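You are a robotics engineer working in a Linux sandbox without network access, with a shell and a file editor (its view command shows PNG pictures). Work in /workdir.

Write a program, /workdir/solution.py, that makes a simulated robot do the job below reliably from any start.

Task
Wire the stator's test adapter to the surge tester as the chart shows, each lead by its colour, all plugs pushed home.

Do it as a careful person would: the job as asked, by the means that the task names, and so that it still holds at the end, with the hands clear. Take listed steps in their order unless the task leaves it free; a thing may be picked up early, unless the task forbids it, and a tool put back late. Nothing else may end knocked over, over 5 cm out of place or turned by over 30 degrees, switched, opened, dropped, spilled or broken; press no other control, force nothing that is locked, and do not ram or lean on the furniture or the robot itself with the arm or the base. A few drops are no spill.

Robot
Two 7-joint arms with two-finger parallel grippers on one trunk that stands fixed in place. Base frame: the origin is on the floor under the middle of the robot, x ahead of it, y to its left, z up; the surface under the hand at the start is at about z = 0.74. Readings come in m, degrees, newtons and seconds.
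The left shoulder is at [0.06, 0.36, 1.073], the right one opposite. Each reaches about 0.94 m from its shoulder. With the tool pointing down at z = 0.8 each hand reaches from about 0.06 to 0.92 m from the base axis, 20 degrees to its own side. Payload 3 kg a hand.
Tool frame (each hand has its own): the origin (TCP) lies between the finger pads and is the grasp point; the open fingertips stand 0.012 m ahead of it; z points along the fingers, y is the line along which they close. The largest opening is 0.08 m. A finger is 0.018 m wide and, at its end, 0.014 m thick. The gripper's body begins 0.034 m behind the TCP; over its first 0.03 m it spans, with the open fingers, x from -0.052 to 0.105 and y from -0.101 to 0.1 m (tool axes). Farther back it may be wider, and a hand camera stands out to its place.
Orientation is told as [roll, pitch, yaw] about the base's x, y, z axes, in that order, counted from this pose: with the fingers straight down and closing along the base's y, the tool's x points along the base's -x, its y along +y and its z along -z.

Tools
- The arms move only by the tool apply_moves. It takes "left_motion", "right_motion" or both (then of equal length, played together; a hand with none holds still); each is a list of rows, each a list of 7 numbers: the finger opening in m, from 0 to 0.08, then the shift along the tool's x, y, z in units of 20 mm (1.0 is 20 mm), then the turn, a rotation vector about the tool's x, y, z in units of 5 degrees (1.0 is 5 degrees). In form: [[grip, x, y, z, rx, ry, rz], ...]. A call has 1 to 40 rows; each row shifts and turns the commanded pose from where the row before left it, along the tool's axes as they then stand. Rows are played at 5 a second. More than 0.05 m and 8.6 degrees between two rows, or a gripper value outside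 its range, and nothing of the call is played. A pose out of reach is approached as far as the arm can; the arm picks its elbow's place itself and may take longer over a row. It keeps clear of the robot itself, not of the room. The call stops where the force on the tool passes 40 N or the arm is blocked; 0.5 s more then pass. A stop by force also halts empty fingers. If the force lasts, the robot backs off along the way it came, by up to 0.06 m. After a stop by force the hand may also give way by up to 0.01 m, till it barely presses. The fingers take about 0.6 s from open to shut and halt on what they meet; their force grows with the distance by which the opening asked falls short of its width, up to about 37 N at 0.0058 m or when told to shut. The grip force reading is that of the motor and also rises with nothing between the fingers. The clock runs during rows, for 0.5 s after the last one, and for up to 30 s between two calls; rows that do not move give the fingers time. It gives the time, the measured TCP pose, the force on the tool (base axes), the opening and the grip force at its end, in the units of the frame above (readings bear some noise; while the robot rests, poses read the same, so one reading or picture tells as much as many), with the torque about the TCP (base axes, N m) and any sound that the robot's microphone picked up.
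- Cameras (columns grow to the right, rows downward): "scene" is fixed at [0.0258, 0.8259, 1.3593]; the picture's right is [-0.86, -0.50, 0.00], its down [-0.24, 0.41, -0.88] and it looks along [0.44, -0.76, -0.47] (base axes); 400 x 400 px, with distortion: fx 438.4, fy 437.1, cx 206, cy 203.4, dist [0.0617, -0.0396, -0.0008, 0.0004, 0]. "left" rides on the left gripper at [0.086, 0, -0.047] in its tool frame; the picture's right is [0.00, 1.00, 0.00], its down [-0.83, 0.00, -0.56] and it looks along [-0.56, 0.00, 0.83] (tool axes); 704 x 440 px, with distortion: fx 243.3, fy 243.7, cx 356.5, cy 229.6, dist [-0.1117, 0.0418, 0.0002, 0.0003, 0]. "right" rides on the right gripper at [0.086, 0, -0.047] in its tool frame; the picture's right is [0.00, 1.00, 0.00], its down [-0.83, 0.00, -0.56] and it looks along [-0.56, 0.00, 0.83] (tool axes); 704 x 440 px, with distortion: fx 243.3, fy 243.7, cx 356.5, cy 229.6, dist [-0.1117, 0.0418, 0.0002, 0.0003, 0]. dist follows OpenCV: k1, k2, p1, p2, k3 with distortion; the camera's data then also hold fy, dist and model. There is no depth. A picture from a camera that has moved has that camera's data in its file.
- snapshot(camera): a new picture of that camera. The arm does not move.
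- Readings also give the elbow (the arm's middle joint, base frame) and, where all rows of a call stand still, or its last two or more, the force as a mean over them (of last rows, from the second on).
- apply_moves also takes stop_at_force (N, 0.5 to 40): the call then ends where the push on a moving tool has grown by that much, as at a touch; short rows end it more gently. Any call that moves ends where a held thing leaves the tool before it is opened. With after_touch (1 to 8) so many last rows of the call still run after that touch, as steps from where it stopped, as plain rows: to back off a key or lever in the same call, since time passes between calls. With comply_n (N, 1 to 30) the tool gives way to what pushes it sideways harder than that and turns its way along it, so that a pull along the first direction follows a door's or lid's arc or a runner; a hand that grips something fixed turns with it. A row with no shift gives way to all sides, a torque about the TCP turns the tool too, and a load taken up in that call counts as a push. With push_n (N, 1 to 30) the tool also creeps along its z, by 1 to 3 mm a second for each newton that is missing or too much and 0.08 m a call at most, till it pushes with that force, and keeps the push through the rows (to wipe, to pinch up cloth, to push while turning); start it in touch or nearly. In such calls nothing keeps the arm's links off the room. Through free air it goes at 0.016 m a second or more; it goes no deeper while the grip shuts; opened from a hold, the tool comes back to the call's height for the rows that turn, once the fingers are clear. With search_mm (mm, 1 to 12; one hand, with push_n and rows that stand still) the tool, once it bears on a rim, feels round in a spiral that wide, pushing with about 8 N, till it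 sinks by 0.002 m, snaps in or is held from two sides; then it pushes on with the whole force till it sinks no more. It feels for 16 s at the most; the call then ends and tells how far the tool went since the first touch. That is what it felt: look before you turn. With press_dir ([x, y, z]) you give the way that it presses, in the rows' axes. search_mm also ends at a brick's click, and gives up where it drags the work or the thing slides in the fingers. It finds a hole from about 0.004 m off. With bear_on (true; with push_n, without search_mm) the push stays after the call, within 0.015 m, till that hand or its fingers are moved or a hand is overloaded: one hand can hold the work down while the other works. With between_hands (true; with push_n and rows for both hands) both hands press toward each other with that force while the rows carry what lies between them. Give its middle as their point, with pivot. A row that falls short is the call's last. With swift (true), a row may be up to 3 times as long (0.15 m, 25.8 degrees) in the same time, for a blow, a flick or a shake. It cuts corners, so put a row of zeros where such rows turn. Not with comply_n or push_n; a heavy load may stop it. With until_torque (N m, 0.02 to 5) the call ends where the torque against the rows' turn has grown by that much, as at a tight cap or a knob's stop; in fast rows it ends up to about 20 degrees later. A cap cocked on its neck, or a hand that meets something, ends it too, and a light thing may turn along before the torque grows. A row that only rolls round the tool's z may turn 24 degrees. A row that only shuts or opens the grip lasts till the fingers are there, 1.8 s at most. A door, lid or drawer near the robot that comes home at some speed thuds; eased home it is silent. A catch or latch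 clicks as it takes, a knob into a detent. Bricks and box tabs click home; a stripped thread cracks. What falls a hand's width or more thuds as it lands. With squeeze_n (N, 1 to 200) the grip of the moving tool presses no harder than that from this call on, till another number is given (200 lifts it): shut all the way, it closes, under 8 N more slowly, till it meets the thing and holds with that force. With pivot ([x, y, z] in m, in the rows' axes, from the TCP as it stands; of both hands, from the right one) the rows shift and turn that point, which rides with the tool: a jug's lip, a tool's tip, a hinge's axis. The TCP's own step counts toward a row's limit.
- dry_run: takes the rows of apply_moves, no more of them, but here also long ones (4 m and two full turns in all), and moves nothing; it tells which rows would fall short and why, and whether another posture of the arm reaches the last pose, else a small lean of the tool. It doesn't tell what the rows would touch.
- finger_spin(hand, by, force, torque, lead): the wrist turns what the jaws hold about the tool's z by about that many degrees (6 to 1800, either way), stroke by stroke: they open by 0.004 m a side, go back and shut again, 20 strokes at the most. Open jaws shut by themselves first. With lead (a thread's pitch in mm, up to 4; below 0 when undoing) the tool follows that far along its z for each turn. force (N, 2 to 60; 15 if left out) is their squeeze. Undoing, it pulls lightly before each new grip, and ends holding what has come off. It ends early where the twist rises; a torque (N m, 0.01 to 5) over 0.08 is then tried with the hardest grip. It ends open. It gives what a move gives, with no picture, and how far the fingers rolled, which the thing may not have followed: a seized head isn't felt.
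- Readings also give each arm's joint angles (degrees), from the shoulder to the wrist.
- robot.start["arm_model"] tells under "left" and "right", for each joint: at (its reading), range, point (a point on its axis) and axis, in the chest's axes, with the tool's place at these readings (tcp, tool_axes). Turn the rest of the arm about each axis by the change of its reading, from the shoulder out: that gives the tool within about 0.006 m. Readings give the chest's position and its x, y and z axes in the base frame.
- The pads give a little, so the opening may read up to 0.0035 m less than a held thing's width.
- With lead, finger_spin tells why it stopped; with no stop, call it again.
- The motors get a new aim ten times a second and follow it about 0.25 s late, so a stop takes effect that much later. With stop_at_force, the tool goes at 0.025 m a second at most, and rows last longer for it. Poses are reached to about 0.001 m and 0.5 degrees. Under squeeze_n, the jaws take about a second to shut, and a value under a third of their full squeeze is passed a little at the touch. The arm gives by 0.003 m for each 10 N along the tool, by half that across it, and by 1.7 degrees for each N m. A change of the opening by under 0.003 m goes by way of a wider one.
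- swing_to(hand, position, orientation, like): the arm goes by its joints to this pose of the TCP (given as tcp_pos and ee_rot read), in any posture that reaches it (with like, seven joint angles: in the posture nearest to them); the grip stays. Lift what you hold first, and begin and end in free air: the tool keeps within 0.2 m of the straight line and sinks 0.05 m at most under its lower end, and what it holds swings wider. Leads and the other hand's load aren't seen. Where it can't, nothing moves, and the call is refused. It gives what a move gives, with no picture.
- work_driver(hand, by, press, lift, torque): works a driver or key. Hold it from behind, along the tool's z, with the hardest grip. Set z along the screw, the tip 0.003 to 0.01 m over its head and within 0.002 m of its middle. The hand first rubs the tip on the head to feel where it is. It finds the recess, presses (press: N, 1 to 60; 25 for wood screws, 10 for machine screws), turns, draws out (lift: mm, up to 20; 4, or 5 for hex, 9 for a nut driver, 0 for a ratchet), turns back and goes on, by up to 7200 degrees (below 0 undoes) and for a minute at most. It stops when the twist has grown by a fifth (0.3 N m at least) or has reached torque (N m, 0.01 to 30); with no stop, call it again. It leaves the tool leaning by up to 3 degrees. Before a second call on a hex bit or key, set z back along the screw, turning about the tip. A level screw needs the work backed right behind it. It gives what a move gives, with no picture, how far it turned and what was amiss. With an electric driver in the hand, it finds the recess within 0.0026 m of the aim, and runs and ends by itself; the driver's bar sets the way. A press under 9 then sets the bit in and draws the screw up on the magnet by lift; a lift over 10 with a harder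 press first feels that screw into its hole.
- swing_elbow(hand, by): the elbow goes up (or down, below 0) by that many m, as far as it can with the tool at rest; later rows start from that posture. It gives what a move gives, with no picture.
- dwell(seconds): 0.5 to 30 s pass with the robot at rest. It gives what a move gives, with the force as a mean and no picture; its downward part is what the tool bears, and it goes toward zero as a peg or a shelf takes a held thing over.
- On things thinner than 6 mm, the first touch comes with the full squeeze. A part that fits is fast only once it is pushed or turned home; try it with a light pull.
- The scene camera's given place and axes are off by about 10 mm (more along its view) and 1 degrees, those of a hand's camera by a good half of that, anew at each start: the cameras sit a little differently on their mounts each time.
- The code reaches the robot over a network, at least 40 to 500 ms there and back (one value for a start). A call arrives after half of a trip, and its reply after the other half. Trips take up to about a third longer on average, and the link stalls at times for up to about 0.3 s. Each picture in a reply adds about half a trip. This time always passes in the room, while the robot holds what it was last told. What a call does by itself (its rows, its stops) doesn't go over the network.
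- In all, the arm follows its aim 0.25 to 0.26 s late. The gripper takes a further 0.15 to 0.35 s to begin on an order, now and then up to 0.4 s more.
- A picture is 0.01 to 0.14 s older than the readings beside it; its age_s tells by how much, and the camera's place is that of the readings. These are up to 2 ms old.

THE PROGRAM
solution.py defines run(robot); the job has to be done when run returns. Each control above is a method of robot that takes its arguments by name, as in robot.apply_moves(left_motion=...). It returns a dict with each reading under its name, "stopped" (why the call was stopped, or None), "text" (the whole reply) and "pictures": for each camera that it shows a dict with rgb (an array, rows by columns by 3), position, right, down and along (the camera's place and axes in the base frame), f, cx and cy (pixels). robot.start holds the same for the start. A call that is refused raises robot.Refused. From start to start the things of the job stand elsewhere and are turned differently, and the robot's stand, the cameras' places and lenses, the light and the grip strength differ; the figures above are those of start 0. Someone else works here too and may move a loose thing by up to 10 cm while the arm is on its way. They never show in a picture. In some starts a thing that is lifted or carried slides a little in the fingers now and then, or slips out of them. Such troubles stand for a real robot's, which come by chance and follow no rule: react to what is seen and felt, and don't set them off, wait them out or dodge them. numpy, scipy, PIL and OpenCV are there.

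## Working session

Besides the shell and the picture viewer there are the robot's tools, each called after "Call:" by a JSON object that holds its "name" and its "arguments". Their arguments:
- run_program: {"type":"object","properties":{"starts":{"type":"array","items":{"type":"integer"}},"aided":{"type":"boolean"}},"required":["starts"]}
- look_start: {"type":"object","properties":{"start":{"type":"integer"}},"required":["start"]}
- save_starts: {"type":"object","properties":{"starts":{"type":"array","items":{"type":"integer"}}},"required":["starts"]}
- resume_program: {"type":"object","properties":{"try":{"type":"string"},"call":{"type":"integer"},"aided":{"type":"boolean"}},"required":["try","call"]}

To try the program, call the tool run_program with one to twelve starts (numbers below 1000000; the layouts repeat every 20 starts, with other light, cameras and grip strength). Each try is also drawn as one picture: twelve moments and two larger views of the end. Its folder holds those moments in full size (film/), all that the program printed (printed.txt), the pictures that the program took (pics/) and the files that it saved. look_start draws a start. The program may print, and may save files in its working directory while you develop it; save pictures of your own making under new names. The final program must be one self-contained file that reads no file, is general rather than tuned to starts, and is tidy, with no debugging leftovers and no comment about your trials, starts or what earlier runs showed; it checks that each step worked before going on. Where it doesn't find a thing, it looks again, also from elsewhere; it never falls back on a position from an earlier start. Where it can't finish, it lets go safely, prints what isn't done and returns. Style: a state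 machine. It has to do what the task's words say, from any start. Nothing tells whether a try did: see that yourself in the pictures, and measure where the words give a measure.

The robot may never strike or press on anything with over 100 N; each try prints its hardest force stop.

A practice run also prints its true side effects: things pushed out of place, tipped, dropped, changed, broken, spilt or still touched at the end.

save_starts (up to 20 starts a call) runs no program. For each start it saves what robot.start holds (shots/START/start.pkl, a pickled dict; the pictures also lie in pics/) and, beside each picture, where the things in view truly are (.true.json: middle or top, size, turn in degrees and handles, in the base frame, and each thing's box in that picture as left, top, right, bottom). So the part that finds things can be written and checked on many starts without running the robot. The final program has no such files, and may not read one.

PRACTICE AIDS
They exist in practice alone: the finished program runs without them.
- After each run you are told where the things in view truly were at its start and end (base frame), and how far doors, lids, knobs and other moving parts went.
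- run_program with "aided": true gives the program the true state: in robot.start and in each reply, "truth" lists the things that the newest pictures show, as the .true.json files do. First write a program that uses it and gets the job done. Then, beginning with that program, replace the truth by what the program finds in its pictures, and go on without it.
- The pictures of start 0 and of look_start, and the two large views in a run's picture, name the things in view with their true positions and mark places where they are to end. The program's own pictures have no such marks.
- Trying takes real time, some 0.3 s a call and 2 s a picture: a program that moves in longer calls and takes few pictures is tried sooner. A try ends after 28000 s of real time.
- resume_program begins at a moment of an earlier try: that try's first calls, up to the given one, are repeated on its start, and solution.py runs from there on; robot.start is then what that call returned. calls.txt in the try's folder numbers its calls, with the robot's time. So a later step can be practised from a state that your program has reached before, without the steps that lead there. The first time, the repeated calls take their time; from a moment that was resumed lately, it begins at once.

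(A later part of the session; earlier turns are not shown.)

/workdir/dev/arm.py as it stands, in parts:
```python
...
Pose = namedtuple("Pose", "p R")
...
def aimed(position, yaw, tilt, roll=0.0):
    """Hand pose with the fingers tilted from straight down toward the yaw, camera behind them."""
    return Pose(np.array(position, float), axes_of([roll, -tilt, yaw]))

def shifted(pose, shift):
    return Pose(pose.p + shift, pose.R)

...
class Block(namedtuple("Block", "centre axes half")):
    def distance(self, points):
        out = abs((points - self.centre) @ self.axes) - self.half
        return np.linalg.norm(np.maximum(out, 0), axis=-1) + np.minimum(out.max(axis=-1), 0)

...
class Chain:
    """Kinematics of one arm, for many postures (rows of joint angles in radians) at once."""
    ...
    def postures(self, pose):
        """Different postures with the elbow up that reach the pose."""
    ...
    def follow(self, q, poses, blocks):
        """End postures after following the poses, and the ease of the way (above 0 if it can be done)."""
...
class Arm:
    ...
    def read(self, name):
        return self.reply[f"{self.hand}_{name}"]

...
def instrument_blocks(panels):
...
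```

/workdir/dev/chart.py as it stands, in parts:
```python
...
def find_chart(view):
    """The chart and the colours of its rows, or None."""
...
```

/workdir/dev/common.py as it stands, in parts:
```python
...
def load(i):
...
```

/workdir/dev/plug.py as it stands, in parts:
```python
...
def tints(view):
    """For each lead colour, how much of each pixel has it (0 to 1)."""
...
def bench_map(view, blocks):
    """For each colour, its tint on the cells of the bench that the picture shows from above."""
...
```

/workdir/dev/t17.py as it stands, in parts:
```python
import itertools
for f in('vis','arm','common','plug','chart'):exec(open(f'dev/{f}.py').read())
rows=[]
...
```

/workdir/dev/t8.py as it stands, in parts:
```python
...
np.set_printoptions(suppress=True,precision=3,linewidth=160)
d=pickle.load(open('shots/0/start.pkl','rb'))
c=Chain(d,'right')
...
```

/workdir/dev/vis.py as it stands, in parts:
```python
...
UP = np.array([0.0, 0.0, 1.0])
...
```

View /workdir/v.png

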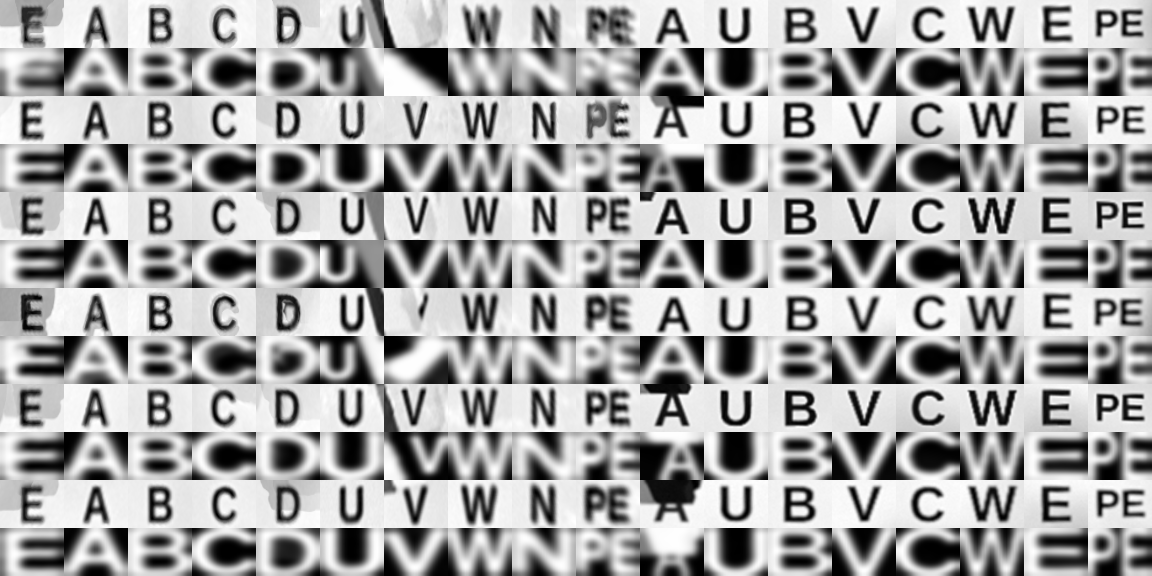

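```bash
cd /workdir && cat > dev/t18.py <<'E'
import itertools
for f in('vis','arm','common','plug','chart'):exec(open(f'dev/{f}.py').read())
s=pickle.load(open('shots/0/start.pkl','rb'))
for h in('left','right'):
    c=Chain(s,h);print(np.degrees(c.limits).round().T);print(c.points.round(3))
ims=[]
for i in range(20):
    V,P,plugs,chart,cal,L=load(i);B=instrument_blocks(P)
    v=V['chart0'];v.tints=tints(v);f=find_chart(v)
    if f:B.append(f[0].block)
    im=np.full(MAP.shape,255,np.uint8)
    im[np.min([b.distance(MAP+UP*.745) for b in B],axis=0)<.11]=235
    im[np.min([b.distance(MAP+UP*.745) for b in B],axis=0)<0.001]=150
    for n in('l_over','r_over'):
        v=V[n];v.tints=tints(v)
        for c,t in bench_map(v,B).items(): im[t>.3]={'red':(0,0,220),'yellow':(0,190,220),'green':(0,150,0),'blue':(220,60,0)}[c]
    im=np.ascontiguousarray(im[::-1,::-1][60:345,150:780]);cv2.putText(im,str(i),(5,25),0,1,(0,0,0),2);im[0]=0;im[:,0]=0
    ims.append(cv2.resize(im,None,fx=.6,fy=.6,interpolation=cv2.INTER_AREA))
cv2.imwrite('v.png',np.vstack([np.hstack(ims[k:k+4]) for k in range(0,20,4)]))
E
python3 dev/t18.py
```

```text
[[-164.  -99. -164.    6. -164.  -33. -209.]
 [ 164.   99.  164.  174.  164.  179.  119.]]
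[[0.06  0.36  1.073]
 [0.06  0.36  1.073]
 [0.011 0.379 1.384]
 [0.084 0.343 1.398]
 [0.428 0.171 1.32 ]
 [0.428 0.171 1.32 ]
 [0.507 0.132 1.213]]
[[-164.  -99. -164.    6. -164.  -33. -209.]
 [ 164.   99.  164.  174.  164.  179.  119.]]
[[ 0.06  -0.36   1.073]
 [ 0.06  -0.36   1.073]
 [-0.023 -0.366  1.378]
 [ 0.056 -0.355  1.399]
 [ 0.43  -0.305  1.294]
 [ 0.43  -0.305  1.294]
 [ 0.518 -0.294  1.187]]
```

View /workdir/v.png

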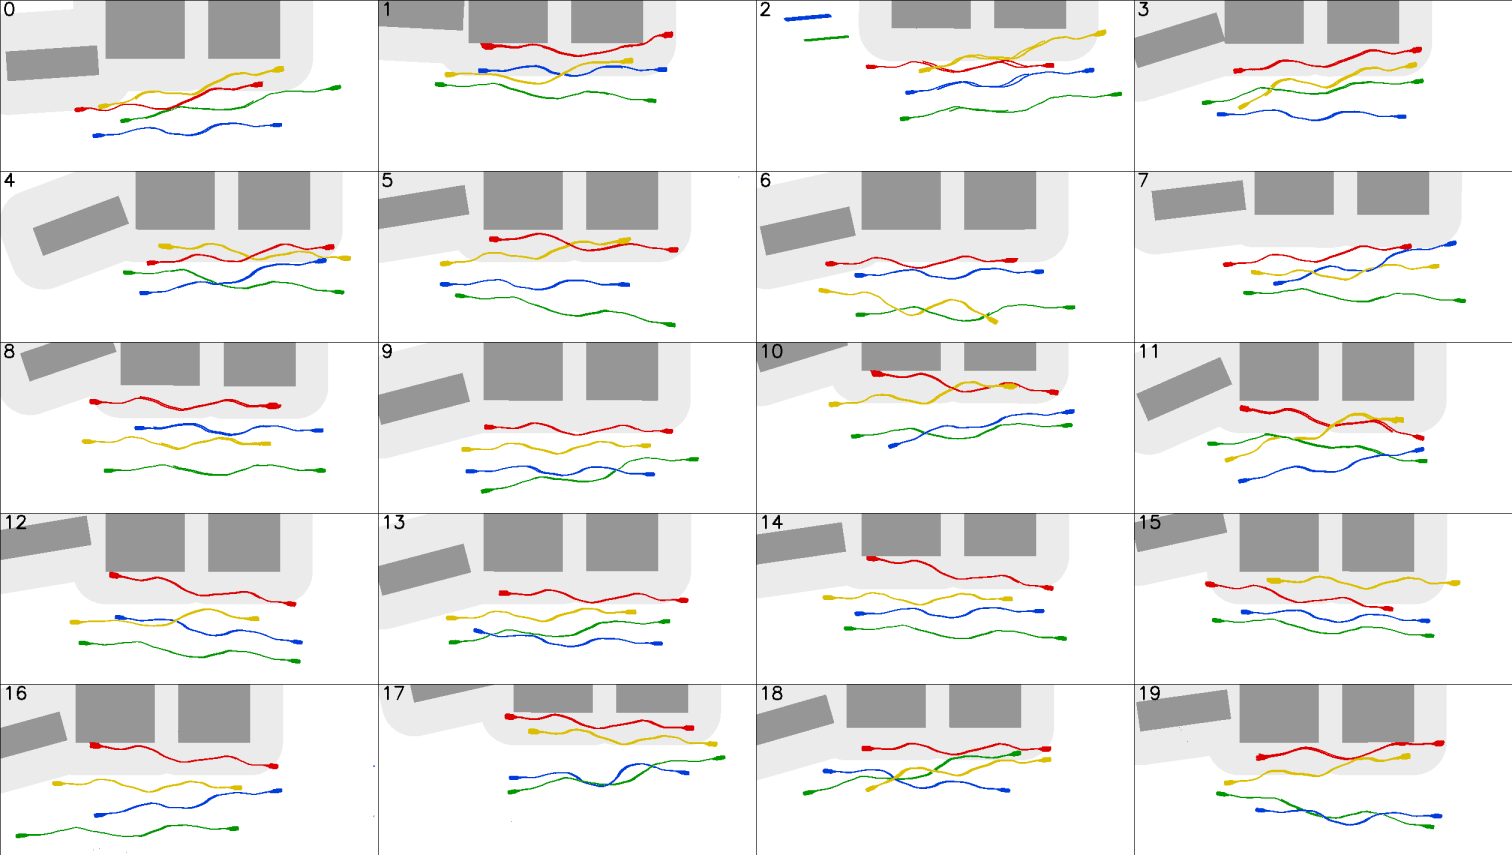

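```bash
cd /workdir && grep -h refused data/*/printed.txt | cut -c1-260 | sort | uniq -c | sort -rn | head -5; grep -B1 -A1 refused data/15/printed.txt | cut -c1-230 | head -14
cat > dev/t19.py <<'E'
import itertools
for f in('vis','arm','common','plug','chart'):exec(open(f'dev/{f}.py').read())
s=pickle.load(open('shots/0/start.pkl','rb'))
C={h:Chain(s,h) for h in('left','right')}
def ease(c,way):
    q=c.postures(way[0])
    return c.follow(q,way,[])[1].max() if len(q) else -199
t0=time.time();n=0
for sock,yaws,ys,tilts in(([.585,.11],(110,90,45),(0,.15,.3,.45),(28,)),([.635,-.33],(-110,-90,-45),(-.2,-.35,-.5,-.65),(28,12))):
  for tilt in tilts:
   for yaw in yaws:
    print('yaw',yaw,'tilt',tilt)
    for x in(.5,.42,.34,.27):
        o=[]
        for y in ys:
            g=aimed([x,y,.757],yaw,tilt);e=aimed([sock[0]-.028,sock[1],.8],0,tilt);st=shifted(e,[-.025,0,.04]);lift=shifted(g,UP*.085)
            way=[lift,g,lift,Pose((lift.p+st.p)/2,e.R),st,shifted(e,[-.025,0,0]),e,shifted(e,[-.04,0,.08])]
            o.append('%4d/%4d'%tuple(ease(C[h],way) for h in C));n+=2
        print('  x',x,'  '.join(o))
print((time.time()-t0)/n)
E
python3 dev/t19.py
```

```text
     28 refused it found no way there; nothing moved
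{'tester': (array([0.5827, 0.0623, 0.7884]), -0.1), 'adapter': (array([ 0.5793, -0.2654,  0.7922]), -0.1)}
refused it found no way there; nothing moved
True
 l 9.8 [0.4131, 0.3122, 0.9782] [0.1, -25.0, 10.1] err [ 0.4 -0.1 -0.2] F [0.5, -0.4, -0.4] gap 0.08 [57, -55, -56, 169, -78, 50, 72]  
refused it found no way there; nothing moved
refused it found no way there; nothing moved
refused it found no way there; nothing moved
refused it found no way there; nothing moved
True
yaw 110 tilt 28
  x 0.5 -150/  36    26/  38    29/  39    33/-199
  x 0.42 -150/  34    24/  38    33/  39    31/-199
  x 0.34 -150/  33    19/  37    23/  39    21/  16
  x 0.27 -150/  30    13/  36    14/  39    17/  39
yaw 90 tilt 28
  x 0.5   24/  35    32/  38    31/  39    35/-199
  x 0.42   24/  34    32/  38    30/  39    30/-199
  x 0.34   21/  32    26/  36    19/  39    23/  34
  x 0.27   11/  27    24/  35  -199/  40    21/  39
yaw 45 tilt 28
  x 0.5   34/  34    35/  39    38/  39    39/-199
  x 0.42   34/  33    35/  36    27/  40    32/-199
  x 0.34   33/  34    23/  36    28/  40    21/  31
  x 0.27   30/  27    17/  36    19/  41  -199/  40
yaw -110 tilt 28
  x 0.5 -199/  24  -199/  27  -199/  33  -199/  33
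  x 0.42 -199/  29  -199/  31  -199/  32  -199/  34
  x 0.34 -199/  20  -199/  19  -199/  22  -199/  29
  x 0.27 -199/  16  -199/-199  -199/  22  -199/  27
yaw -90 tilt 28
  x 0.5 -199/  28  -199/  32  -199/  36  -199/  35
  x 0.42 -199/  31  -199/  27  -199/  31  -199/  37
  x 0.34 -199/  19  -199/  18  -199/  28  -199/  32
  x 0.27 -199/  15  -199/-199  -199/  22  -199/  30
yaw -45 tilt 28
  x 0.5 -199/  34  -199/  36  -199/  39  -199/  40
  x 0.42 -199/  27  -199/  37  -199/  36  -199/  41
  x 0.34 -199/  21  -199/  26  -199/  23  -199/  35
  x 0.27 -199/  19  -199/  15  -199/-199  -199/  29
yaw -110 tilt 12
  x 0.5 -199/  38  -199/  39  -199/  39  -199/  40
  x 0.42 -199/  38  -199/  35  -199/  37  -199/  40
  x 0.34 -199/  30  -199/  21  -199/  24  -199/  35
  x 0.27 -199/  20  -199/-104  -199/-104  -199/  28
yaw -90 tilt 12
  x 0.5 -199/  38  -199/  39  -199/  39  -199/  40
  x 0.42 -199/  38  -199/  32  -199/  35  -199/  40
  x 0.34 -199/  27  -199/  19  -199/  22  -199/  35
  x 0.27 -199/  17  -199/-101  -199/-102  -199/  27
yaw -45 tilt 12
  x 0.5 -199/  37  -199/  39  -199/  40  -199/  41
  x 0.42 -199/  34  -199/  28  -199/  33  -199/  41
  x 0.34 -199/  22  -199/-102  -199/  20  -199/  35
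  x 0.27 -199/-100  -199/-199  -199/-199  -199/  27
0.06279789408047994
```

```bash
mkdir -p /workdir/src && cd /workdir/src && cat > a_head.py <<'E'
"""Wires the stator's test adapter to the surge tester as the wiring chart shows.

The job is a state machine (class Wiring). It finds the two rows of sockets, calibrates the hand
cameras on them and reads the chart. Then it looks over the bench, draws leads away from the
instruments where the hand has no room, and plugs in one plug after the other. Lengths are in
metres, angles in degrees and places in the base frame unless said otherwise.
"""
import itertools
from collections import Counter, namedtuple
from functools import cached_property

import cv2
import numpy as np
from scipy.optimize import least_squares
from scipy.spatial.transform import Rotation

UP = np.array([0.0, 0.0, 1.0])
DOWN = np.diag([-1.0, 1.0, -1.0])           # tool axes with the fingers straight down
CAMERA = np.array([0.086, 0.0, -0.047])     # the hand camera in the tool frame
USUAL_BENCH = 0.74                          # until the sockets tell the height
SOCKET_HEIGHT, SOCKET_PITCH = 0.05, 0.045
PLUG_HALF, PLUG_BODY, PLUG_PIN = 0.0065, 0.03, 0.014
LEAD_COLOURS = {"red": (358, 0.66), "yellow": (48, 0.75), "green": (146, 0.52), "blue": (225, 0.71)}  # hue, saturation
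INSTRUMENTS = ("tester", "adapter")


# ---------------------------------------------------------------- geometry

Pose = namedtuple("Pose", "p R")


def unit(v):
    return v / np.linalg.norm(v, axis=-1, keepdims=True)


def heading(yaw):
    return np.array([np.cos(np.radians(yaw)), np.sin(np.radians(yaw)), 0.0])


def yaw_of(v):
    return float(np.degrees(np.arctan2(v[1], v[0])))


def wrapped(angle):
    return (angle + 180) % 360 - 180


def at_height(point, z):
    return np.array([point[0], point[1], z])


def grid(origin, right, down, columns, rows):
    return origin + np.asarray(columns)[None, :, None] * right + np.asarray(rows)[:, None, None] * down


def axes_of(rpy):
    return Rotation.from_euler("xyz", rpy, degrees=True).as_matrix() @ DOWN


def aimed(position, yaw, tilt, roll=0.0):
    """Hand pose with the fingers tilted from straight down toward the yaw, the camera behind them."""
    return Pose(np.array(position, float), axes_of([roll, -tilt, yaw]))


def watching(target, distance, yaw, tilt, roll=0.0):
    """Hand pose whose camera has the target ahead of it, well clear of the fingers."""
    axes = axes_of([roll, -tilt, yaw])
    dip = np.radians(52 - tilt)
    return Pose(target - distance * (np.cos(dip) * heading(yaw) - np.sin(dip) * UP) - axes @ CAMERA, axes)


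def shifted(pose, shift):
    return Pose(pose.p + shift, pose.R)


def between(poses, stride, turn):
    """Poses along straight lines through the given ones, without the first."""
    out = []
    for a, b in zip(poses, poses[1:]):
        spin = Rotation.from_matrix(b.R @ a.R.T).as_rotvec()
        count = int(np.ceil(max(np.linalg.norm(b.p - a.p) / stride, np.degrees(np.linalg.norm(spin)) / turn, 1e-6)))
        out += [Pose(a.p + (b.p - a.p) * t, Rotation.from_rotvec(spin * t).as_matrix() @ a.R)
                for t in np.arange(1, count + 1) / count]
    return out


def box_skin(low, high, spacing=0.016):
    """Points on the surface of a box."""
    ticks = [np.linspace(a, b, int(np.ceil((b - a) / spacing)) + 1) for a, b in zip(low, high)]
    points = np.stack(np.meshgrid(*ticks), axis=-1).reshape(-1, 3)
    return points[(np.isclose(points, low) | np.isclose(points, high)).any(axis=1)]


HAND_SKIN = np.vstack([                                         # all but the fingertips, in the tool frame
    box_skin([-0.021, -0.102, -0.05], [0.021, 0.102, -0.034]),
    box_skin([-0.028, -0.104, -0.13], [0.028, 0.104, -0.05]),
    box_skin([-0.052, -0.016, -0.085], [-0.028, 0.016, -0.048]),
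    box_skin([0.072, -0.014, -0.08], [0.094, 0.014, -0.05]),
    box_skin([0.094, -0.014, -0.08], [0.106, 0.014, -0.06]),
    box_skin([-0.042, -0.045, -0.25], [0.042, 0.045, -0.105], 0.03),
    box_skin([-0.01, -0.035, -0.034], [0.01, 0.035, -0.015])])


class Block(namedtuple("Block", "centre axes half")):
    """A box that stands in the way."""

    def distance(self, points):
        out = abs((points - self.centre) @ self.axes) - self.half
        return np.linalg.norm(np.maximum(out, 0), axis=-1) + np.minimum(out.max(axis=-1), 0)

    def hides(self, eye, points):
        start, way = (eye - self.centre) @ self.axes, (points - eye) @ self.axes + 1e-12
        a, b = (-self.half - start) / way, (self.half - start) / way
        near, far = np.minimum(a, b).max(axis=-1), np.maximum(a, b).min(axis=-1)
        return (near < far) & (near < 1) & (far > 0)


class Panel:
    """The face of an instrument with its level row of five sockets; plugs go in along its yaw."""

    BOXES = {"tester": [(0.262, 0.0, 0.24, 0.162)],             # width, front, back, top
             "adapter": [(0.238, 0.0, 0.24, 0.087), (0.17, 0.04, 0.22, 0.2), (0.08, 0.022, 0.1, 0.19)]}

    def __init__(self, kind, centre, yaw):
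        self.kind, self.centre, self.yaw = kind, np.array(centre, float), float(yaw)
        self.inward, self.right = heading(yaw), heading(yaw - 90)
        self.sockets = self.centre + SOCKET_PITCH * np.arange(-2, 3)[:, None] * self.right

    def blocks(self):
        axes = np.column_stack([self.inward, self.right, UP])
        return [Block(self.centre + axes @ [(front + back) / 2, 0, top / 2 - SOCKET_HEIGHT], axes,
                      np.array([back - front, width, top]) / 2) for width, front, back, top in self.BOXES[self.kind]]


class Chart:
    """The sloping face of the wiring chart, with its four rows from the top down."""

    def __init__(self, foot, yaw, colours=()):
        self.colours = colours
        self.right, self.slope = heading(yaw - 90), 0.866 * UP + 0.5 * heading(yaw)
        self.rows = foot + (0.202 - 0.0513 * np.arange(4))[:, None] * self.slope
        self.bars = self.rows[:, None] + np.outer([-0.068, 0.068], self.right)
        behind = np.cross(self.slope, self.right)
        self.block = Block(foot + 0.153 * self.slope + 0.04 * behind,
                           np.column_stack([behind, self.right, self.slope]), np.array([0.042, 0.152, 0.156]))


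class Scene:
    """The bench and what stands on it, as far as it is known."""

    def __init__(self, panels, chart=None):
        self.panels, self.chart = panels, chart
        self.bench = np.mean([panel.centre[2] - SOCKET_HEIGHT for panel in panels.values()] or [USUAL_BENCH])
        self.blocks = [block for panel in panels.values() for block in panel.blocks()]
        if chart:
            self.blocks.append(chart.block)

    def clearance(self, points):
        return np.min([points[..., 2] - self.bench] + [block.distance(points) for block in self.blocks], axis=0)

    def room(self, poses):
        """How far the hand keeps from everything in these poses."""
        return min(float(self.clearance(pose.p + HAND_SKIN @ pose.R.T).min()) for pose in poses)


E
cat > b_view.py <<'E'
# ---------------------------------------------------------------- pictures

class View:
    """A picture with the pose of its camera, corrected by the error of its mount (shift, turn)."""

    def __init__(self, picture, mount):
        self.picture = picture
        self.rgb = np.ascontiguousarray(picture["rgb"])
        self.grey = self.rgb.astype(np.float32).mean(axis=2)
        self.size = np.array(self.grey.shape[::-1])
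        self.focal = np.array([picture["f"], picture.get("fy", picture["f"])])
        self.centre = np.array([picture["cx"], picture["cy"]])
        self.dist = np.array(picture.get("dist", np.zeros(5)), float)
        self.set_mount(mount)

    def set_mount(self, mount):
        axes = np.column_stack([self.picture[name] for name in ("right", "down", "along")])
        self.position = np.array(self.picture["position"]) + axes @ mount[:3]
        self.axes = axes @ Rotation.from_rotvec(mount[3:]).as_matrix()

    def distort(self, flat):
        k1, k2, p1, p2, k3 = self.dist
        x, y = flat[..., 0], flat[..., 1]
        r2 = x * x + y * y
        radial = 1 + r2 * (k1 + r2 * (k2 + r2 * k3))
        return np.stack([x * radial + 2 * p1 * x * y + p2 * (r2 + 2 * x * x),
                         y * radial + 2 * p2 * x * y + p1 * (r2 + 2 * y * y)], axis=-1)

    def project(self, points):
        local = (np.asarray(points) - self.position) @ self.axes
        flat = np.clip(local[..., :2] / np.maximum(local[..., 2:], 1e-4), -4, 4)
        return self.distort(flat) * self.focal + self.centre

    def rays(self, pixels):
        seen = (np.asarray(pixels, float) - self.centre) / self.focal
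        flat = seen.copy()
        for _ in range(25):
            flat += 0.7 * (seen - self.distort(flat))
        return unit(np.concatenate([flat, np.ones_like(flat[..., :1])], axis=-1) @ self.axes.T)

    def shows(self, point, border):
        pixel = self.project(point)
        return bool((pixel >= border).all() and (pixel < self.size - border).all())

    def scale(self, point):
        """Pixels per metre at a point."""
        return self.focal[0] / np.linalg.norm(point - self.position)

    def sample(self, image, points):
        """The image's values at a grid of points in the room."""
        pixels = self.project(points).astype(np.float32)
        return cv2.remap(image, pixels[..., 0], pixels[..., 1], cv2.INTER_CUBIC)

    @cached_property
    def tints(self):
        """For each lead colour, how much of each pixel has it (0 to 1), whatever the colour cast."""
        rgb = self.rgb.astype(np.float32) + 4
        plain = rgb[(rgb.min(axis=2) > 0.65 * rgb.max(axis=2)) & (self.grey > 0.5 * np.median(self.grey))]
        rgb /= np.median(plain / plain.mean(axis=1, keepdims=True), axis=0)
        hue, saturation, _ = cv2.split(cv2.cvtColor(rgb, cv2.COLOR_RGB2HSV))
        return {colour: np.clip(2.5 - abs(wrapped(hue - middle)) / 10, 0, 1)
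                * np.clip((saturation / full - 0.2) / 0.65, 0, 1) for colour, (middle, full) in LEAD_COLOURS.items()}


# ---------------------------------------------------------------- sockets

def dark_dots(view):
    """The pixels that stand out most as darker than everything close around them."""
    log = np.log(view.grey + 15)
    best = np.zeros_like(log)
    for radius in (2.0, 3.0, 4.5, 7.0):
        smooth = cv2.GaussianBlur(log, (0, 0), radius / 4)
        ring = [cv2.warpAffine(smooth, np.float32([[1, 0, radius * np.cos(a)], [0, 1, 0.8 * radius * np.sin(a)]]),
                               log.shape[::-1], borderMode=cv2.BORDER_REPLICATE) for a in np.arange(8) * np.pi / 4]
        best = np.maximum(best, np.min(ring, axis=0) - smooth)
    rows, columns = np.nonzero((best > 0.04) & (best == cv2.dilate(best, np.ones((5, 5)))))
    return np.column_stack([columns, rows])[np.argsort(-best[rows, columns])[:400]].astype(float)


def match_socket(view, panel, point):
    """Pixel and likeness of the socket that lies within 3 mm of a point of the panel."""
    step, size, reach = 0.00025, 38, 12
    span = step * np.arange(-size - reach, size + reach + 1)
    patch = view.sample(view.grey, grid(point, panel.right, -UP, span, span))
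    r = np.hypot(*np.meshgrid(span[reach:-reach], span[reach:-reach]))
    rim = 0.5 * (abs(r - 0.0074) < 0.0003) if panel.kind == "tester" else 0.8 * (r > 0.0075)
    model = cv2.GaussianBlur((1 - 0.9 * (r < 0.0025) - rim).astype(np.float32), (0, 0), 0.7 / view.scale(point) / step)
    score = cv2.matchTemplate(patch, model, cv2.TM_CCOEFF_NORMED)
    row, column = np.unravel_index(np.argmax(score), score.shape)
    if not (0 < row < 2 * reach and 0 < column < 2 * reach):
        return view.project(point), 0.0

    def peak(a, b, c):
        return 0.5 * (a - c) / min(a - 2 * b + c, -1e-9)

    across = column - reach + peak(*score[row, column - 1:column + 2])
    down = row - reach + peak(*score[row - 1:row + 2, column])
    return view.project(point + step * (across * panel.right - down * UP)), float(score[row, column])


def label_patch(view, panel, socket):
    """The label above a socket, as dark print on a light ground."""
    points = grid(socket, panel.right, -UP, np.arange(-0.019, 0.019, 0.0005), np.arange(-0.03, -0.009, 0.0005))
    return view.sample(view.grey, points) * (1 if panel.kind == "tester" else -1)


def is_labelled(view, panel):
    """Whether print stands above each socket, as it does not above the holes of a pegboard."""
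    tones = [np.percentile(abs(label_patch(view, panel, socket)[7:37, 22:55]), [12, 88]) for socket in panel.sockets]
    return all(dark < 0.8 * light for dark, light in tones)


def find_panels(view):
    """The best row of five sockets for each instrument that the picture shows."""
    dots = dark_dots(view)
    dots = dots[view.rays(dots)[:, 2] < -0.1]
    rays = view.rays(dots)
    level = rays / -rays[:, 2:]
    span = level[None] - level[:, None]
    drop = 4 * SOCKET_PITCH / np.maximum(np.linalg.norm(span, axis=2), 1e-6)
    plausible = ((abs(view.position[2] - drop - SOCKET_HEIGHT - USUAL_BENCH) < 0.05)
                 & (-span[..., 1] > 1.5 * abs(span[..., 0])))
    panels, best = {}, dict.fromkeys(INSTRUMENTS, 0.7)
    for i, j in zip(*np.nonzero(plausible)):
        middle, yaw = view.position + drop[i, j] * (level[i] + level[j]) / 2, yaw_of(span[i, j]) + 90
        for kind in INSTRUMENTS:
            panel = Panel(kind, middle, yaw)
            misses = np.linalg.norm(view.project(panel.sockets)[:, None] - dots, axis=2).min(axis=1)
            if misses.max() > 1.5 + 0.002 * view.scale(middle) or not is_labelled(view, panel):
                break
            likeness = np.mean([match_socket(view, panel, socket)[1] for socket in panel.sockets])
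            if likeness > best[kind]:
                panels[kind], best[kind] = panel, likeness
    return panels


Sighting = namedtuple("Sighting", "hand view panel indices pixels")


def sight_sockets(hand, view, scene):
    """Where the picture plainly shows sockets of the known panels."""
    out = []
    for kind, panel in find_panels(view).items():
        if np.linalg.norm(panel.centre - scene.panels[kind].centre) < 0.04:
            matches = {index: match_socket(view, panel, socket) for index, socket in enumerate(panel.sockets)
                       if unit(socket - view.position) @ panel.inward > 0.45 and view.shows(socket, 25)}
            indices = [index for index, (_, likeness) in matches.items() if likeness > 0.85]
            if indices:
                out.append(Sighting(hand, view, panel, indices, np.array([matches[index][0] for index in indices])))
    return out


def adjust(sightings, panels):
    """Mount errors of both cameras and poses of both panels that agree with all sightings, and the doubt left."""
    def unpack(x):
        return ({"left": x[:6], "right": x[6:12]},
                {kind: Panel(kind, [*x[12 + 3 * i:14 + 3 * i], x[18]], x[14 + 3 * i]) for i, kind in enumerate(INSTRUMENTS)})

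    def misses(x):
        mounts, placed = unpack(x)
        out = [0.1 * x[:12] / np.tile([0.004, 0.004, 0.008, 0.008, 0.008, 0.008], 2)]
        for seen in sightings:
            seen.view.set_mount(mounts[seen.hand])
            out.append((seen.view.project(placed[seen.panel.kind].sockets[seen.indices]) - seen.pixels).ravel())
        return np.concatenate(out)

    first = [*np.zeros(12), *itertools.chain(*([*panels[kind].centre[:2], panels[kind].yaw] for kind in INSTRUMENTS)),
             panels["tester"].centre[2]]
    fit = least_squares(misses, first, loss="soft_l1", f_scale=0.4, x_scale="jac")
    noise = max(np.sqrt(np.mean(misses(fit.x)[12:] ** 2)), 0.1)
    doubt = noise * np.sqrt(np.diag(np.linalg.inv(fit.jac.T @ fit.jac + 1e-6 * np.eye(len(first)))))
    return *unpack(fit.x), doubt[[0, 1, 2, 6, 7, 8, 12, 13, 15, 16, 18]].max()


# ---------------------------------------------------------------- the chart

def stripes(view, colour):
    """Pixels of the left and right end of each straight, roughly level stripe of a colour."""
    _, labels, stats, _ = cv2.connectedComponentsWithStats((view.tints[colour] > 0.45).astype(np.uint8))
    out = []
    for label in np.nonzero(stats[1:, cv2.CC_STAT_AREA] > 60)[0] + 1:
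        pixels = np.argwhere(labels == label)[:, ::-1].astype(float)
        middle = pixels.mean(axis=0)
        axes = np.linalg.svd(pixels - middle, full_matrices=False)[2]
        along, across = ((pixels - middle) @ axes.T).T
        if 8 < np.ptp(along) / (3.5 * across.std() + 1e-6) < 30 and abs(axes[0, 0]) > 0.7:
            ends = middle + np.outer([along.min(), along.max()], axes[0])
            out.append(ends[np.argsort(-ends[:, 0])])               # hand cameras see the room upside down
    return out


def find_chart(view, bench):
    """The chart, known by its four coloured bars, or None."""
    for bars in itertools.product(*(stripes(view, colour) for colour in LEAD_COLOURS)):
        order = np.argsort([-bar[:, 1].mean() for bar in bars])
        ends = np.array(bars)[order]
        rays = view.rays(ends[-1])
        left, right = view.position + rays * (bench + 0.042 - view.position[2]) / rays[:, 2:]
        fit = least_squares(lambda x: (view.project(Chart(at_height(x, bench), x[2]).bars) - ends).ravel(),
                            [*(left + right)[:2] / 2, yaw_of(right - left) + 90], x_scale=[0.01, 0.01, 2], max_nfev=20)
        if abs(fit.fun).max() < 5:
            return Chart(at_height(fit.x, bench), fit.x[2], [list(LEAD_COLOURS)[i] for i in order])
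    return None


def glyph(patch):
    """The dark print in a patch, cut to its bounds and scaled, so that two labels can be compared."""
    ink, paper = np.percentile(patch, [4, 75])
    dark = np.clip((paper - patch) / max(paper - ink, 1e-6), 0, 1).astype(np.float32)
    _, labels, stats, _ = cv2.connectedComponentsWithStats((dark > 0.5).astype(np.uint8))
    tall = np.nonzero(stats[1:, cv2.CC_STAT_HEIGHT] > 0.4 * len(patch))[0] + 1
    if len(tall) == 0:
        return np.zeros(24 * 24)
    x, y, width, height = cv2.boundingRect(np.isin(labels, tall).astype(np.uint8))
    cut = cv2.resize(dark[y:y + height, x:x + width], (24, 24), interpolation=cv2.INTER_AREA)
    cut = cv2.GaussianBlur(cut, (0, 0), 1.2).ravel()
    return unit(cut - cut.mean() + 1e-9)


def read_wiring(view, chart, sightings):
    """{(colour, instrument): index of its socket} for each name on the chart that plainly matches a label."""
    wiring, across, down = {}, np.arange(-0.029, 0.029, 0.0008), np.arange(-0.022, 0.022, 0.0008)
    for kind, column in (("tester", -0.102), ("adapter", 0.102)):
        labels = [(index, glyph(label_patch(seen.view, seen.panel, seen.panel.sockets[index])))
                  for seen in sightings if seen.panel.kind == kind for index in seen.indices]
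        for colour, row in zip(chart.colours, chart.rows):
            name = glyph(view.sample(view.grey, grid(row + column * chart.right, chart.right, -chart.slope, across, down)))
            likeness = np.zeros(5)
            for index, label in labels:
                likeness[index] = max(likeness[index], label @ name)
            second, best = np.sort(likeness)[-2:]
            if best > 0.8 and best > second + 0.1:
                wiring[colour, kind] = int(np.argmax(likeness))
    return wiring


E
cat > c_plug.py <<'E'
# ---------------------------------------------------------------- plugs and leads

Plug = namedtuple("Plug", "colour p yaw doubt")     # p is the root of the pin, which points along the yaw
CELL = 0.002
MAP = grid(np.zeros(3), heading(90), heading(0), np.arange(-0.9, 0.8, CELL), np.arange(0.14, 0.9, CELL))


def plug_parts():
    """Corners of a plug's body, of its sleeve and of a stub of its cable."""
    def ring(x, radius):
        angles = np.arange(8) * np.pi / 4
        return np.column_stack([np.full(8, x), radius * np.cos(angles), radius * np.sin(angles)])

    signs = np.array(list(itertools.product((-1, 1), repeat=3)))
    body = np.vstack([signs * ([PLUG_BODY / 2, PLUG_HALF, PLUG_HALF] - 0.002 * (1 - axis)) for axis in np.eye(3)])
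    return [body - [PLUG_BODY / 2, 0, 0], np.vstack([ring(-PLUG_BODY, 0.0052), ring(-0.042, 0.0026)]),
            np.vstack([ring(-0.042, 0.002), ring(-0.05, 0.002)])]


PLUG_PARTS = plug_parts()


def pointing(position, yaw, pitch=0.0):
    return Pose(position, Rotation.from_euler("yz", [-pitch, yaw], degrees=True).as_matrix())


def outline_distance(view, pose, pixels, parts=PLUG_PARTS):
    """Distance of the pixels from the outline of a plug, below 0 inside it."""
    out = []
    for part in parts:
        corners = view.project(pose.p + part @ pose.R.T)
        corners = corners[cv2.convexHull(corners.astype(np.float32), returnPoints=False)[:, 0]]
        normals = unit((np.roll(corners, -1, axis=0) - corners) @ [[0, -1], [1, 0]] + 1e-12)
        out.append((pixels @ normals.T - (corners * normals).sum(axis=1)).max(axis=1))
    return np.min(out, axis=0)


def window(view, colour, pose):
    """The pixels on and around a plug that no other colour covers, and their tints."""
    margin = 0.005 * view.scale(pose.p) + 2
    corners = view.project(pose.p + np.vstack(PLUG_PARTS) @ pose.R.T)
    low = np.clip(corners.min(axis=0) - margin, 0, view.size).astype(int)
    high = np.clip(corners.max(axis=0) + margin, 0, view.size).astype(int)
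    pixels = np.mgrid[low[0]:high[0], low[1]:high[1]].reshape(2, -1).T
    pixels = pixels[outline_distance(view, pose, pixels, PLUG_PARTS[:2]) < margin]
    pixels = pixels[sum(tint[pixels[:, 1], pixels[:, 0]] for name, tint in view.tints.items() if name != colour) < 0.3]
    return pixels, view.tints[colour][pixels[:, 1], pixels[:, 0]]


def fit_plug(views, colour, place, spread):
    """The numbers x for which a plug at place(x) best explains the pictures, and the share left unexplained."""
    x, misfit = np.zeros(len(spread)), 1.0
    for blur in (3.5, 2.2):
        seen = [(view, *window(view, colour, place(x))) for view in views]
        area = sum(tint.sum() for _, _, tint in seen)
        if area < 20:
            return x, 1.0

        def misses(x):
            pose = place(x)
            return np.concatenate([0.5 - 0.5 * np.tanh(2 * (outline_distance(view, pose, pixels) + 0.25) / blur) - tint
                                   for view, pixels, tint in seen] + [0.3 * x / spread])

        x = x + least_squares(lambda step: misses(x + step), np.zeros(len(x)), x_scale=0.3 * spread, loss="soft_l1",
                              f_scale=0.3, ftol=2e-3, max_nfev=15).x
        misfit = float((misses(x)[:-len(x)] ** 2).sum() / area)
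    return x, misfit


def fit_lying_plug(view, colour, middle, yaw):
    """The plug that lies flat near this middle of its body and this yaw."""
    def place(x):
        return pointing(middle + [x[0], x[1], 0] + PLUG_BODY / 2 * heading(yaw + x[2]), yaw + x[2])

    x, misfit = fit_plug([view], colour, place, np.array([0.01, 0.01, 20]))
    return Plug(colour, place(x).p, wrapped(yaw + x[2]), misfit)


def lead_maps(view, scene):
    """For each colour, its tint on those cells of the bench that the picture shows from above."""
    points = MAP + UP * (scene.bench + 0.005)
    rays = unit(points - view.position)
    shown = (rays[..., 2] < -0.45) & (rays @ view.axes[:, 2] > 0.4)
    maps = {}
    for colour, tint in view.tints.items():
        maps[colour] = np.clip(view.sample(tint, points), 0, 1) * shown
        some = maps[colour] > 0.1
        maps[colour][some] *= ~np.any([block.hides(view.position, points[some]) for block in scene.blocks], axis=0)
    return maps


def find_plugs(view, colour, tint, bench):
    """The plugs of one colour that lie on the bench: thick places of the lead that have a plug's outline."""
    thick = cv2.GaussianBlur(tint, (0, 0), 0.005 / CELL)
    peaks = np.argwhere((thick > 0.55) & (thick == cv2.dilate(thick, np.ones((17, 17)))))
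    plugs = []
    for peak in sorted(map(tuple, peaks), key=lambda peak: -thick[peak])[:5]:
        cells = MAP[thick > 0.75 * thick[peak]]
        cells = cells[np.linalg.norm(cells - MAP[peak], axis=1) < 0.024]
        middle = at_height(cells.mean(axis=0), bench + PLUG_HALF)
        yaw = yaw_of(np.linalg.svd(cells - cells.mean(axis=0), full_matrices=False)[2][0])
        fits = [fit_lying_plug(view, colour, middle, yaw + turn) for turn in (0, 180)]
        if min(fit.doubt for fit in fits) > 0.06:
            fits += [fit_lying_plug(view, colour, middle, yaw + turn) for turn in (90, 270)]
        plug = min(fits, key=lambda fit: fit.doubt)
        if plug.doubt < 0.12 and view.shows(plug.p, 6) and view.shows(plug.p - 0.045 * heading(plug.yaw), 6):
            plugs.append(plug)
    return plugs


def distinct(plugs):
    """The surest sighting of each plug, two of a colour at most."""
    kept = []
    for plug in sorted(plugs, key=lambda plug: plug.doubt):
        same = [other for other in kept if other.colour == plug.colour]
        if len(same) < 2 and all(np.linalg.norm(other.p - plug.p) > 0.04 for other in same):
            kept.append(plug)
    return kept


def count_within(points, origin, yaw, back, front, half_width):
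    """How many of the points lie over a rectangle of the bench that runs along the yaw."""
    along, across = (points - origin) @ heading(yaw), (points - origin) @ heading(yaw + 90)
    return int(((along > back) & (along < front) & (abs(across) < half_width)).sum())


E
cat > d_arm.py <<'E'
# ---------------------------------------------------------------- the arms

class Chain:
    """Kinematics of one arm, for many postures (rows of joint angles in radians) at once."""

    def __init__(self, start, hand):
        model = start["arm_model"][hand]
        chest, axes = np.array(start["chest position"]), np.array(start["chest axes"])
        self.rest, self.limits = np.radians(model["at"]), np.radians(model["range"])
        self.points = chest + np.array(model["point"]) @ axes
        self.axes = unit(np.array(model["axis"]) @ axes)
        self.tool = Pose(chest + np.array(model["tcp"]) @ axes, (np.array(model["tool_axes"]) @ axes).T)
        self.skews = [np.cross(np.eye(3), axis) for axis in self.axes]
        self.shoulder = self.points[0]

    def forward(self, q):
        """Tool positions, tool axes, joint positions and joint axes."""
        R, t, points, axes = np.tile(np.eye(3), (len(q), 1, 1)), np.zeros((len(q), 3)), [], []
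        for i, skew in enumerate(self.skews):
            points.append(R @ self.points[i] + t)
            axes.append(R @ self.axes[i])
            angle = (q[:, i] - self.rest[i])[:, None, None]
            R = R @ (np.eye(3) + np.sin(angle) * skew + (1 - np.cos(angle)) * (skew @ skew))
            t = points[-1] - R @ self.points[i]
        return R @ self.tool.p + t, R @ self.tool.R, np.stack(points, 1), np.stack(axes, 1)

    def solve(self, q, pose, steps):
        """The postures moved toward the pose with the least joint motion, and their last errors."""
        for _ in range(steps):
            p, R, points, axes = self.forward(q)
            error = np.hstack([pose.p - p, Rotation.from_matrix(pose.R @ R.transpose(0, 2, 1)).as_rotvec()])
            jacobian = np.concatenate([np.cross(axes, p[:, None] - points), axes], axis=2)
            gram = jacobian.transpose(0, 2, 1) @ jacobian + 1e-5 * np.eye(6)
            change = (jacobian @ np.linalg.solve(gram, error[..., None]))[..., 0]
            q = q + change * np.minimum(1, 0.4 / np.maximum(abs(change).max(axis=1, keepdims=True), 1e-9))
        return q, abs(error).max(axis=1)

    def margin(self, q):
        """Degrees to the nearest joint limit or to a stretched elbow."""
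        limit = np.degrees(np.minimum(q - self.limits[:, 0], self.limits[:, 1] - q).min(axis=1))
        return np.minimum(limit, np.degrees(q[:, 3]) - 27)

    def postures(self, pose):
        """Different postures with the elbow up that reach the pose."""
        low, high = np.radians([[-100, 0, -80, 60, -120, 0, -190], [100, 70, 80, 160, 120, 70, 100]])
        q, error = self.solve(np.random.default_rng(0).uniform(low, high, (160, 7)), pose, 30)
        middle = self.limits.mean(axis=1)
        q = (q - middle + np.pi) % (2 * np.pi) - np.pi + middle
        q = q[(error < 1e-3) & (self.margin(q) > 3) & (abs(q[:, 2]) < np.radians(115))
              & (self.forward(q)[2][:, 3, 2] > self.shoulder[2])]
        return q[np.unique(np.round(q / 0.2), axis=0, return_index=True)[1]]

    def link_room(self, q, scene):
        """How far the forearm and the wrist keep from everything."""
        points = self.forward(q)[2]
        line = np.stack([points[:, 3], (points[:, 3] + points[:, 4]) / 2, points[:, 4], points[:, 6]], axis=1)
        return scene.clearance(line).min(axis=1) - 0.085

    def ease(self, q, poses, scene):
        """How easily each posture follows the poses, from 0 (not at all) to about 40."""
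        margin, effort = np.minimum(self.margin(q) + 3, 25), np.zeros(len(q))
        for pose in between(poses, 0.02, 5):
            moved, error = self.solve(q, pose, 3)
            effort = np.maximum(effort, np.degrees(abs(moved - q).max(axis=1)))
            fails = (error > 2e-3) | (effort > 20) | (self.link_room(moved, scene) < 0)
            margin = np.where(fails, 0, np.minimum(margin, self.margin(moved)))
            q = moved
            if not (margin > 3).any():
                break
        return np.where(margin > 3, margin + 20 - effort, 0)

    def rate(self, poses, scene):
        """The postures at the first pose from which the others can be followed, and their ease."""
        q = self.postures(poses[0])
        ease = self.ease(q, poses, scene) if len(q) else np.zeros(0)
        return q[ease > 0], ease[ease > 0]


class Arm:
    """One arm: keeps track of its commanded pose and turns poses into rows."""

    def __init__(self, robot, hand):
        self.robot, self.hand, self.reply = robot, hand, robot.start
        self.side = 1 if hand == "left" else -1
        self.chain = Chain(robot.start, hand)
        self.opening = float(np.clip(self.gap(), 0, 0.08))
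        self.aim = self.pose()
        self.mount = np.zeros(6)

    def pose(self):
        return Pose(np.array(self.reply[f"{self.hand}_tcp_pos"]), axes_of(self.reply[f"{self.hand}_ee_rot"]))

    def joints(self):
        return np.radians([self.reply[f"{self.hand}_joint angles"]])

    def force(self):
        return np.array(self.reply[f"{self.hand}_ft_force"])

    def gap(self):
        return self.reply[f"{self.hand}_finger_gap"]

    def look(self):
        return View(self.robot.snapshot(camera=self.hand)["pictures"][self.hand], self.mount)

    def play(self, rows, **options):
        self.reply = self.robot.apply_moves(**{f"{self.hand}_motion": rows}, **options)
        return self.reply["stopped"]

    def still(self, count):
        return [[self.opening] + [0.0] * 6] * count

    def jaws(self, opening):
        self.opening = float(opening)
        self.play(self.still(3))

    def rows(self, poses):
        out = []
        for a, b in zip([self.aim, *poses], poses):
            shift, spin = a.R.T @ (b.p - a.p), Rotation.from_matrix(a.R.T @ b.R).as_rotvec(degrees=True)
            out.append([self.opening, *(shift / 0.02).tolist(), *(spin / 5).tolist()])
        return out

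    def move(self, *poses, stride=0.03, turn=7.0, **options):
        """Goes through the poses in straight lines; tells whether it arrived."""
        rows = self.rows(between([self.aim, *poses], stride, turn)) + self.still(1)
        stopped = any(self.play(rows[i:i + 40], **options) for i in range(0, len(rows), 40))
        return self.arrive(poses[-1], stopped)

    def arrive(self, pose, stopped):
        now = self.pose()
        there = (not stopped and np.linalg.norm(now.p - pose.p) < 0.005 + 0.0004 * np.linalg.norm(self.force())
                 and Rotation.from_matrix(now.R @ pose.R.T).magnitude() < np.radians(2.5))
        self.aim = pose if there else now
        return there

    def swing(self, pose, posture):
        rpy = Rotation.from_matrix(pose.R @ DOWN).as_euler("xyz", degrees=True)
        try:
            self.reply = self.robot.swing_to(hand=self.hand, position=pose.p.tolist(), orientation=rpy.tolist(),
                                             like=np.degrees(posture).tolist())
        except self.robot.Refused:
            return False
        return self.arrive(pose, self.reply["stopped"])

    def swing_is_clear(self, posture, scene):
        q = self.joints() + np.linspace(0, 1, 24)[:, None] * (posture - self.joints())
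        p, R = self.chain.forward(q)[:2]
        along = unit(p[-1] - p[0] + 1e-9)
        nearest = p[0] + np.clip((p - p[0]) @ along, 0, np.linalg.norm(p[-1] - p[0]))[:, None] * along
        poses = [Pose(*pair) for pair in zip(p, R)]
        return (np.linalg.norm(p - nearest, axis=1).max() < 0.17
                and p[:, 2].min() > max(min(p[0, 2], p[-1, 2]) - 0.04, scene.bench + 0.09)
                and self.chain.link_room(q, scene).min() > 0.01 and scene.room(poses) > 0.03)

    def line_is_clear(self, poses, scene):
        least = min(0.03, scene.room([self.aim, poses[-1]]) - 0.003)
        return scene.room(between([self.aim, *poses], 0.02, 7)) > least

    def travel(self, way, scene):
        """Takes the empty hand to the way's first pose, in a posture from which the rest can be followed."""
        above = Pose(at_height(way[0].p, max(way[0].p[2] + 0.03, scene.bench + 0.24)), way[0].R)
        entries = [(entry, *self.chain.rate(entry + way[1:], scene)) for entry in ([above, way[0]], [way[0]])]
        best = max(ease.max(initial=0) for _, _, ease in entries)
        if best == 0 or scene.room(way[:1]) < 0.005:
            return False
        for attempt in range(3):
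            enough = (0.6, 0.4, 0)[attempt] * best
            for entry, _, _ in entries[::-1]:
                if (self.chain.ease(self.joints(), [self.aim, *entry, *way[1:]], scene)[0] > enough
                        and self.line_is_clear(entry, scene) and self.move(*entry)):
                    return True
            for entry, postures, ease in entries:
                cost = 0.08 * np.degrees(abs(postures - self.joints()).max(axis=1)) - ease
                for i in np.argsort(cost)[:8]:
                    if (ease[i] > enough and self.swing_is_clear(postures[i], scene)
                            and self.swing(entry[0], postures[i])):
                        return len(entry) == 1 or self.move(entry[1])
            self.straighten(scene, 0.3 + 0.1 * attempt)
        return False

    def straighten(self, scene, height):
        """Takes the hand up and into an easy, upright posture at a height over the bench."""
        up = shifted(self.aim, UP * np.clip(scene.bench + 0.22 - self.aim.p[2], 0, 0.2))
        if self.line_is_clear([up], scene):
            self.move(up)
        yaw = np.clip(yaw_of(self.aim.p - self.chain.shoulder), -30, 30)
        hub = aimed(at_height(self.chain.shoulder + 0.42 * heading(yaw), scene.bench + height), yaw, 0)
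        postures = self.chain.postures(hub)
        cost = abs(postures[:, [2, 4]]).sum(axis=1) + 0.3 * abs(postures - self.joints()).max(axis=1)
        return any(self.swing_is_clear(q, scene) and self.swing(hub, q) for q in postures[np.argsort(cost)])


E
```

```text
(no output)
```

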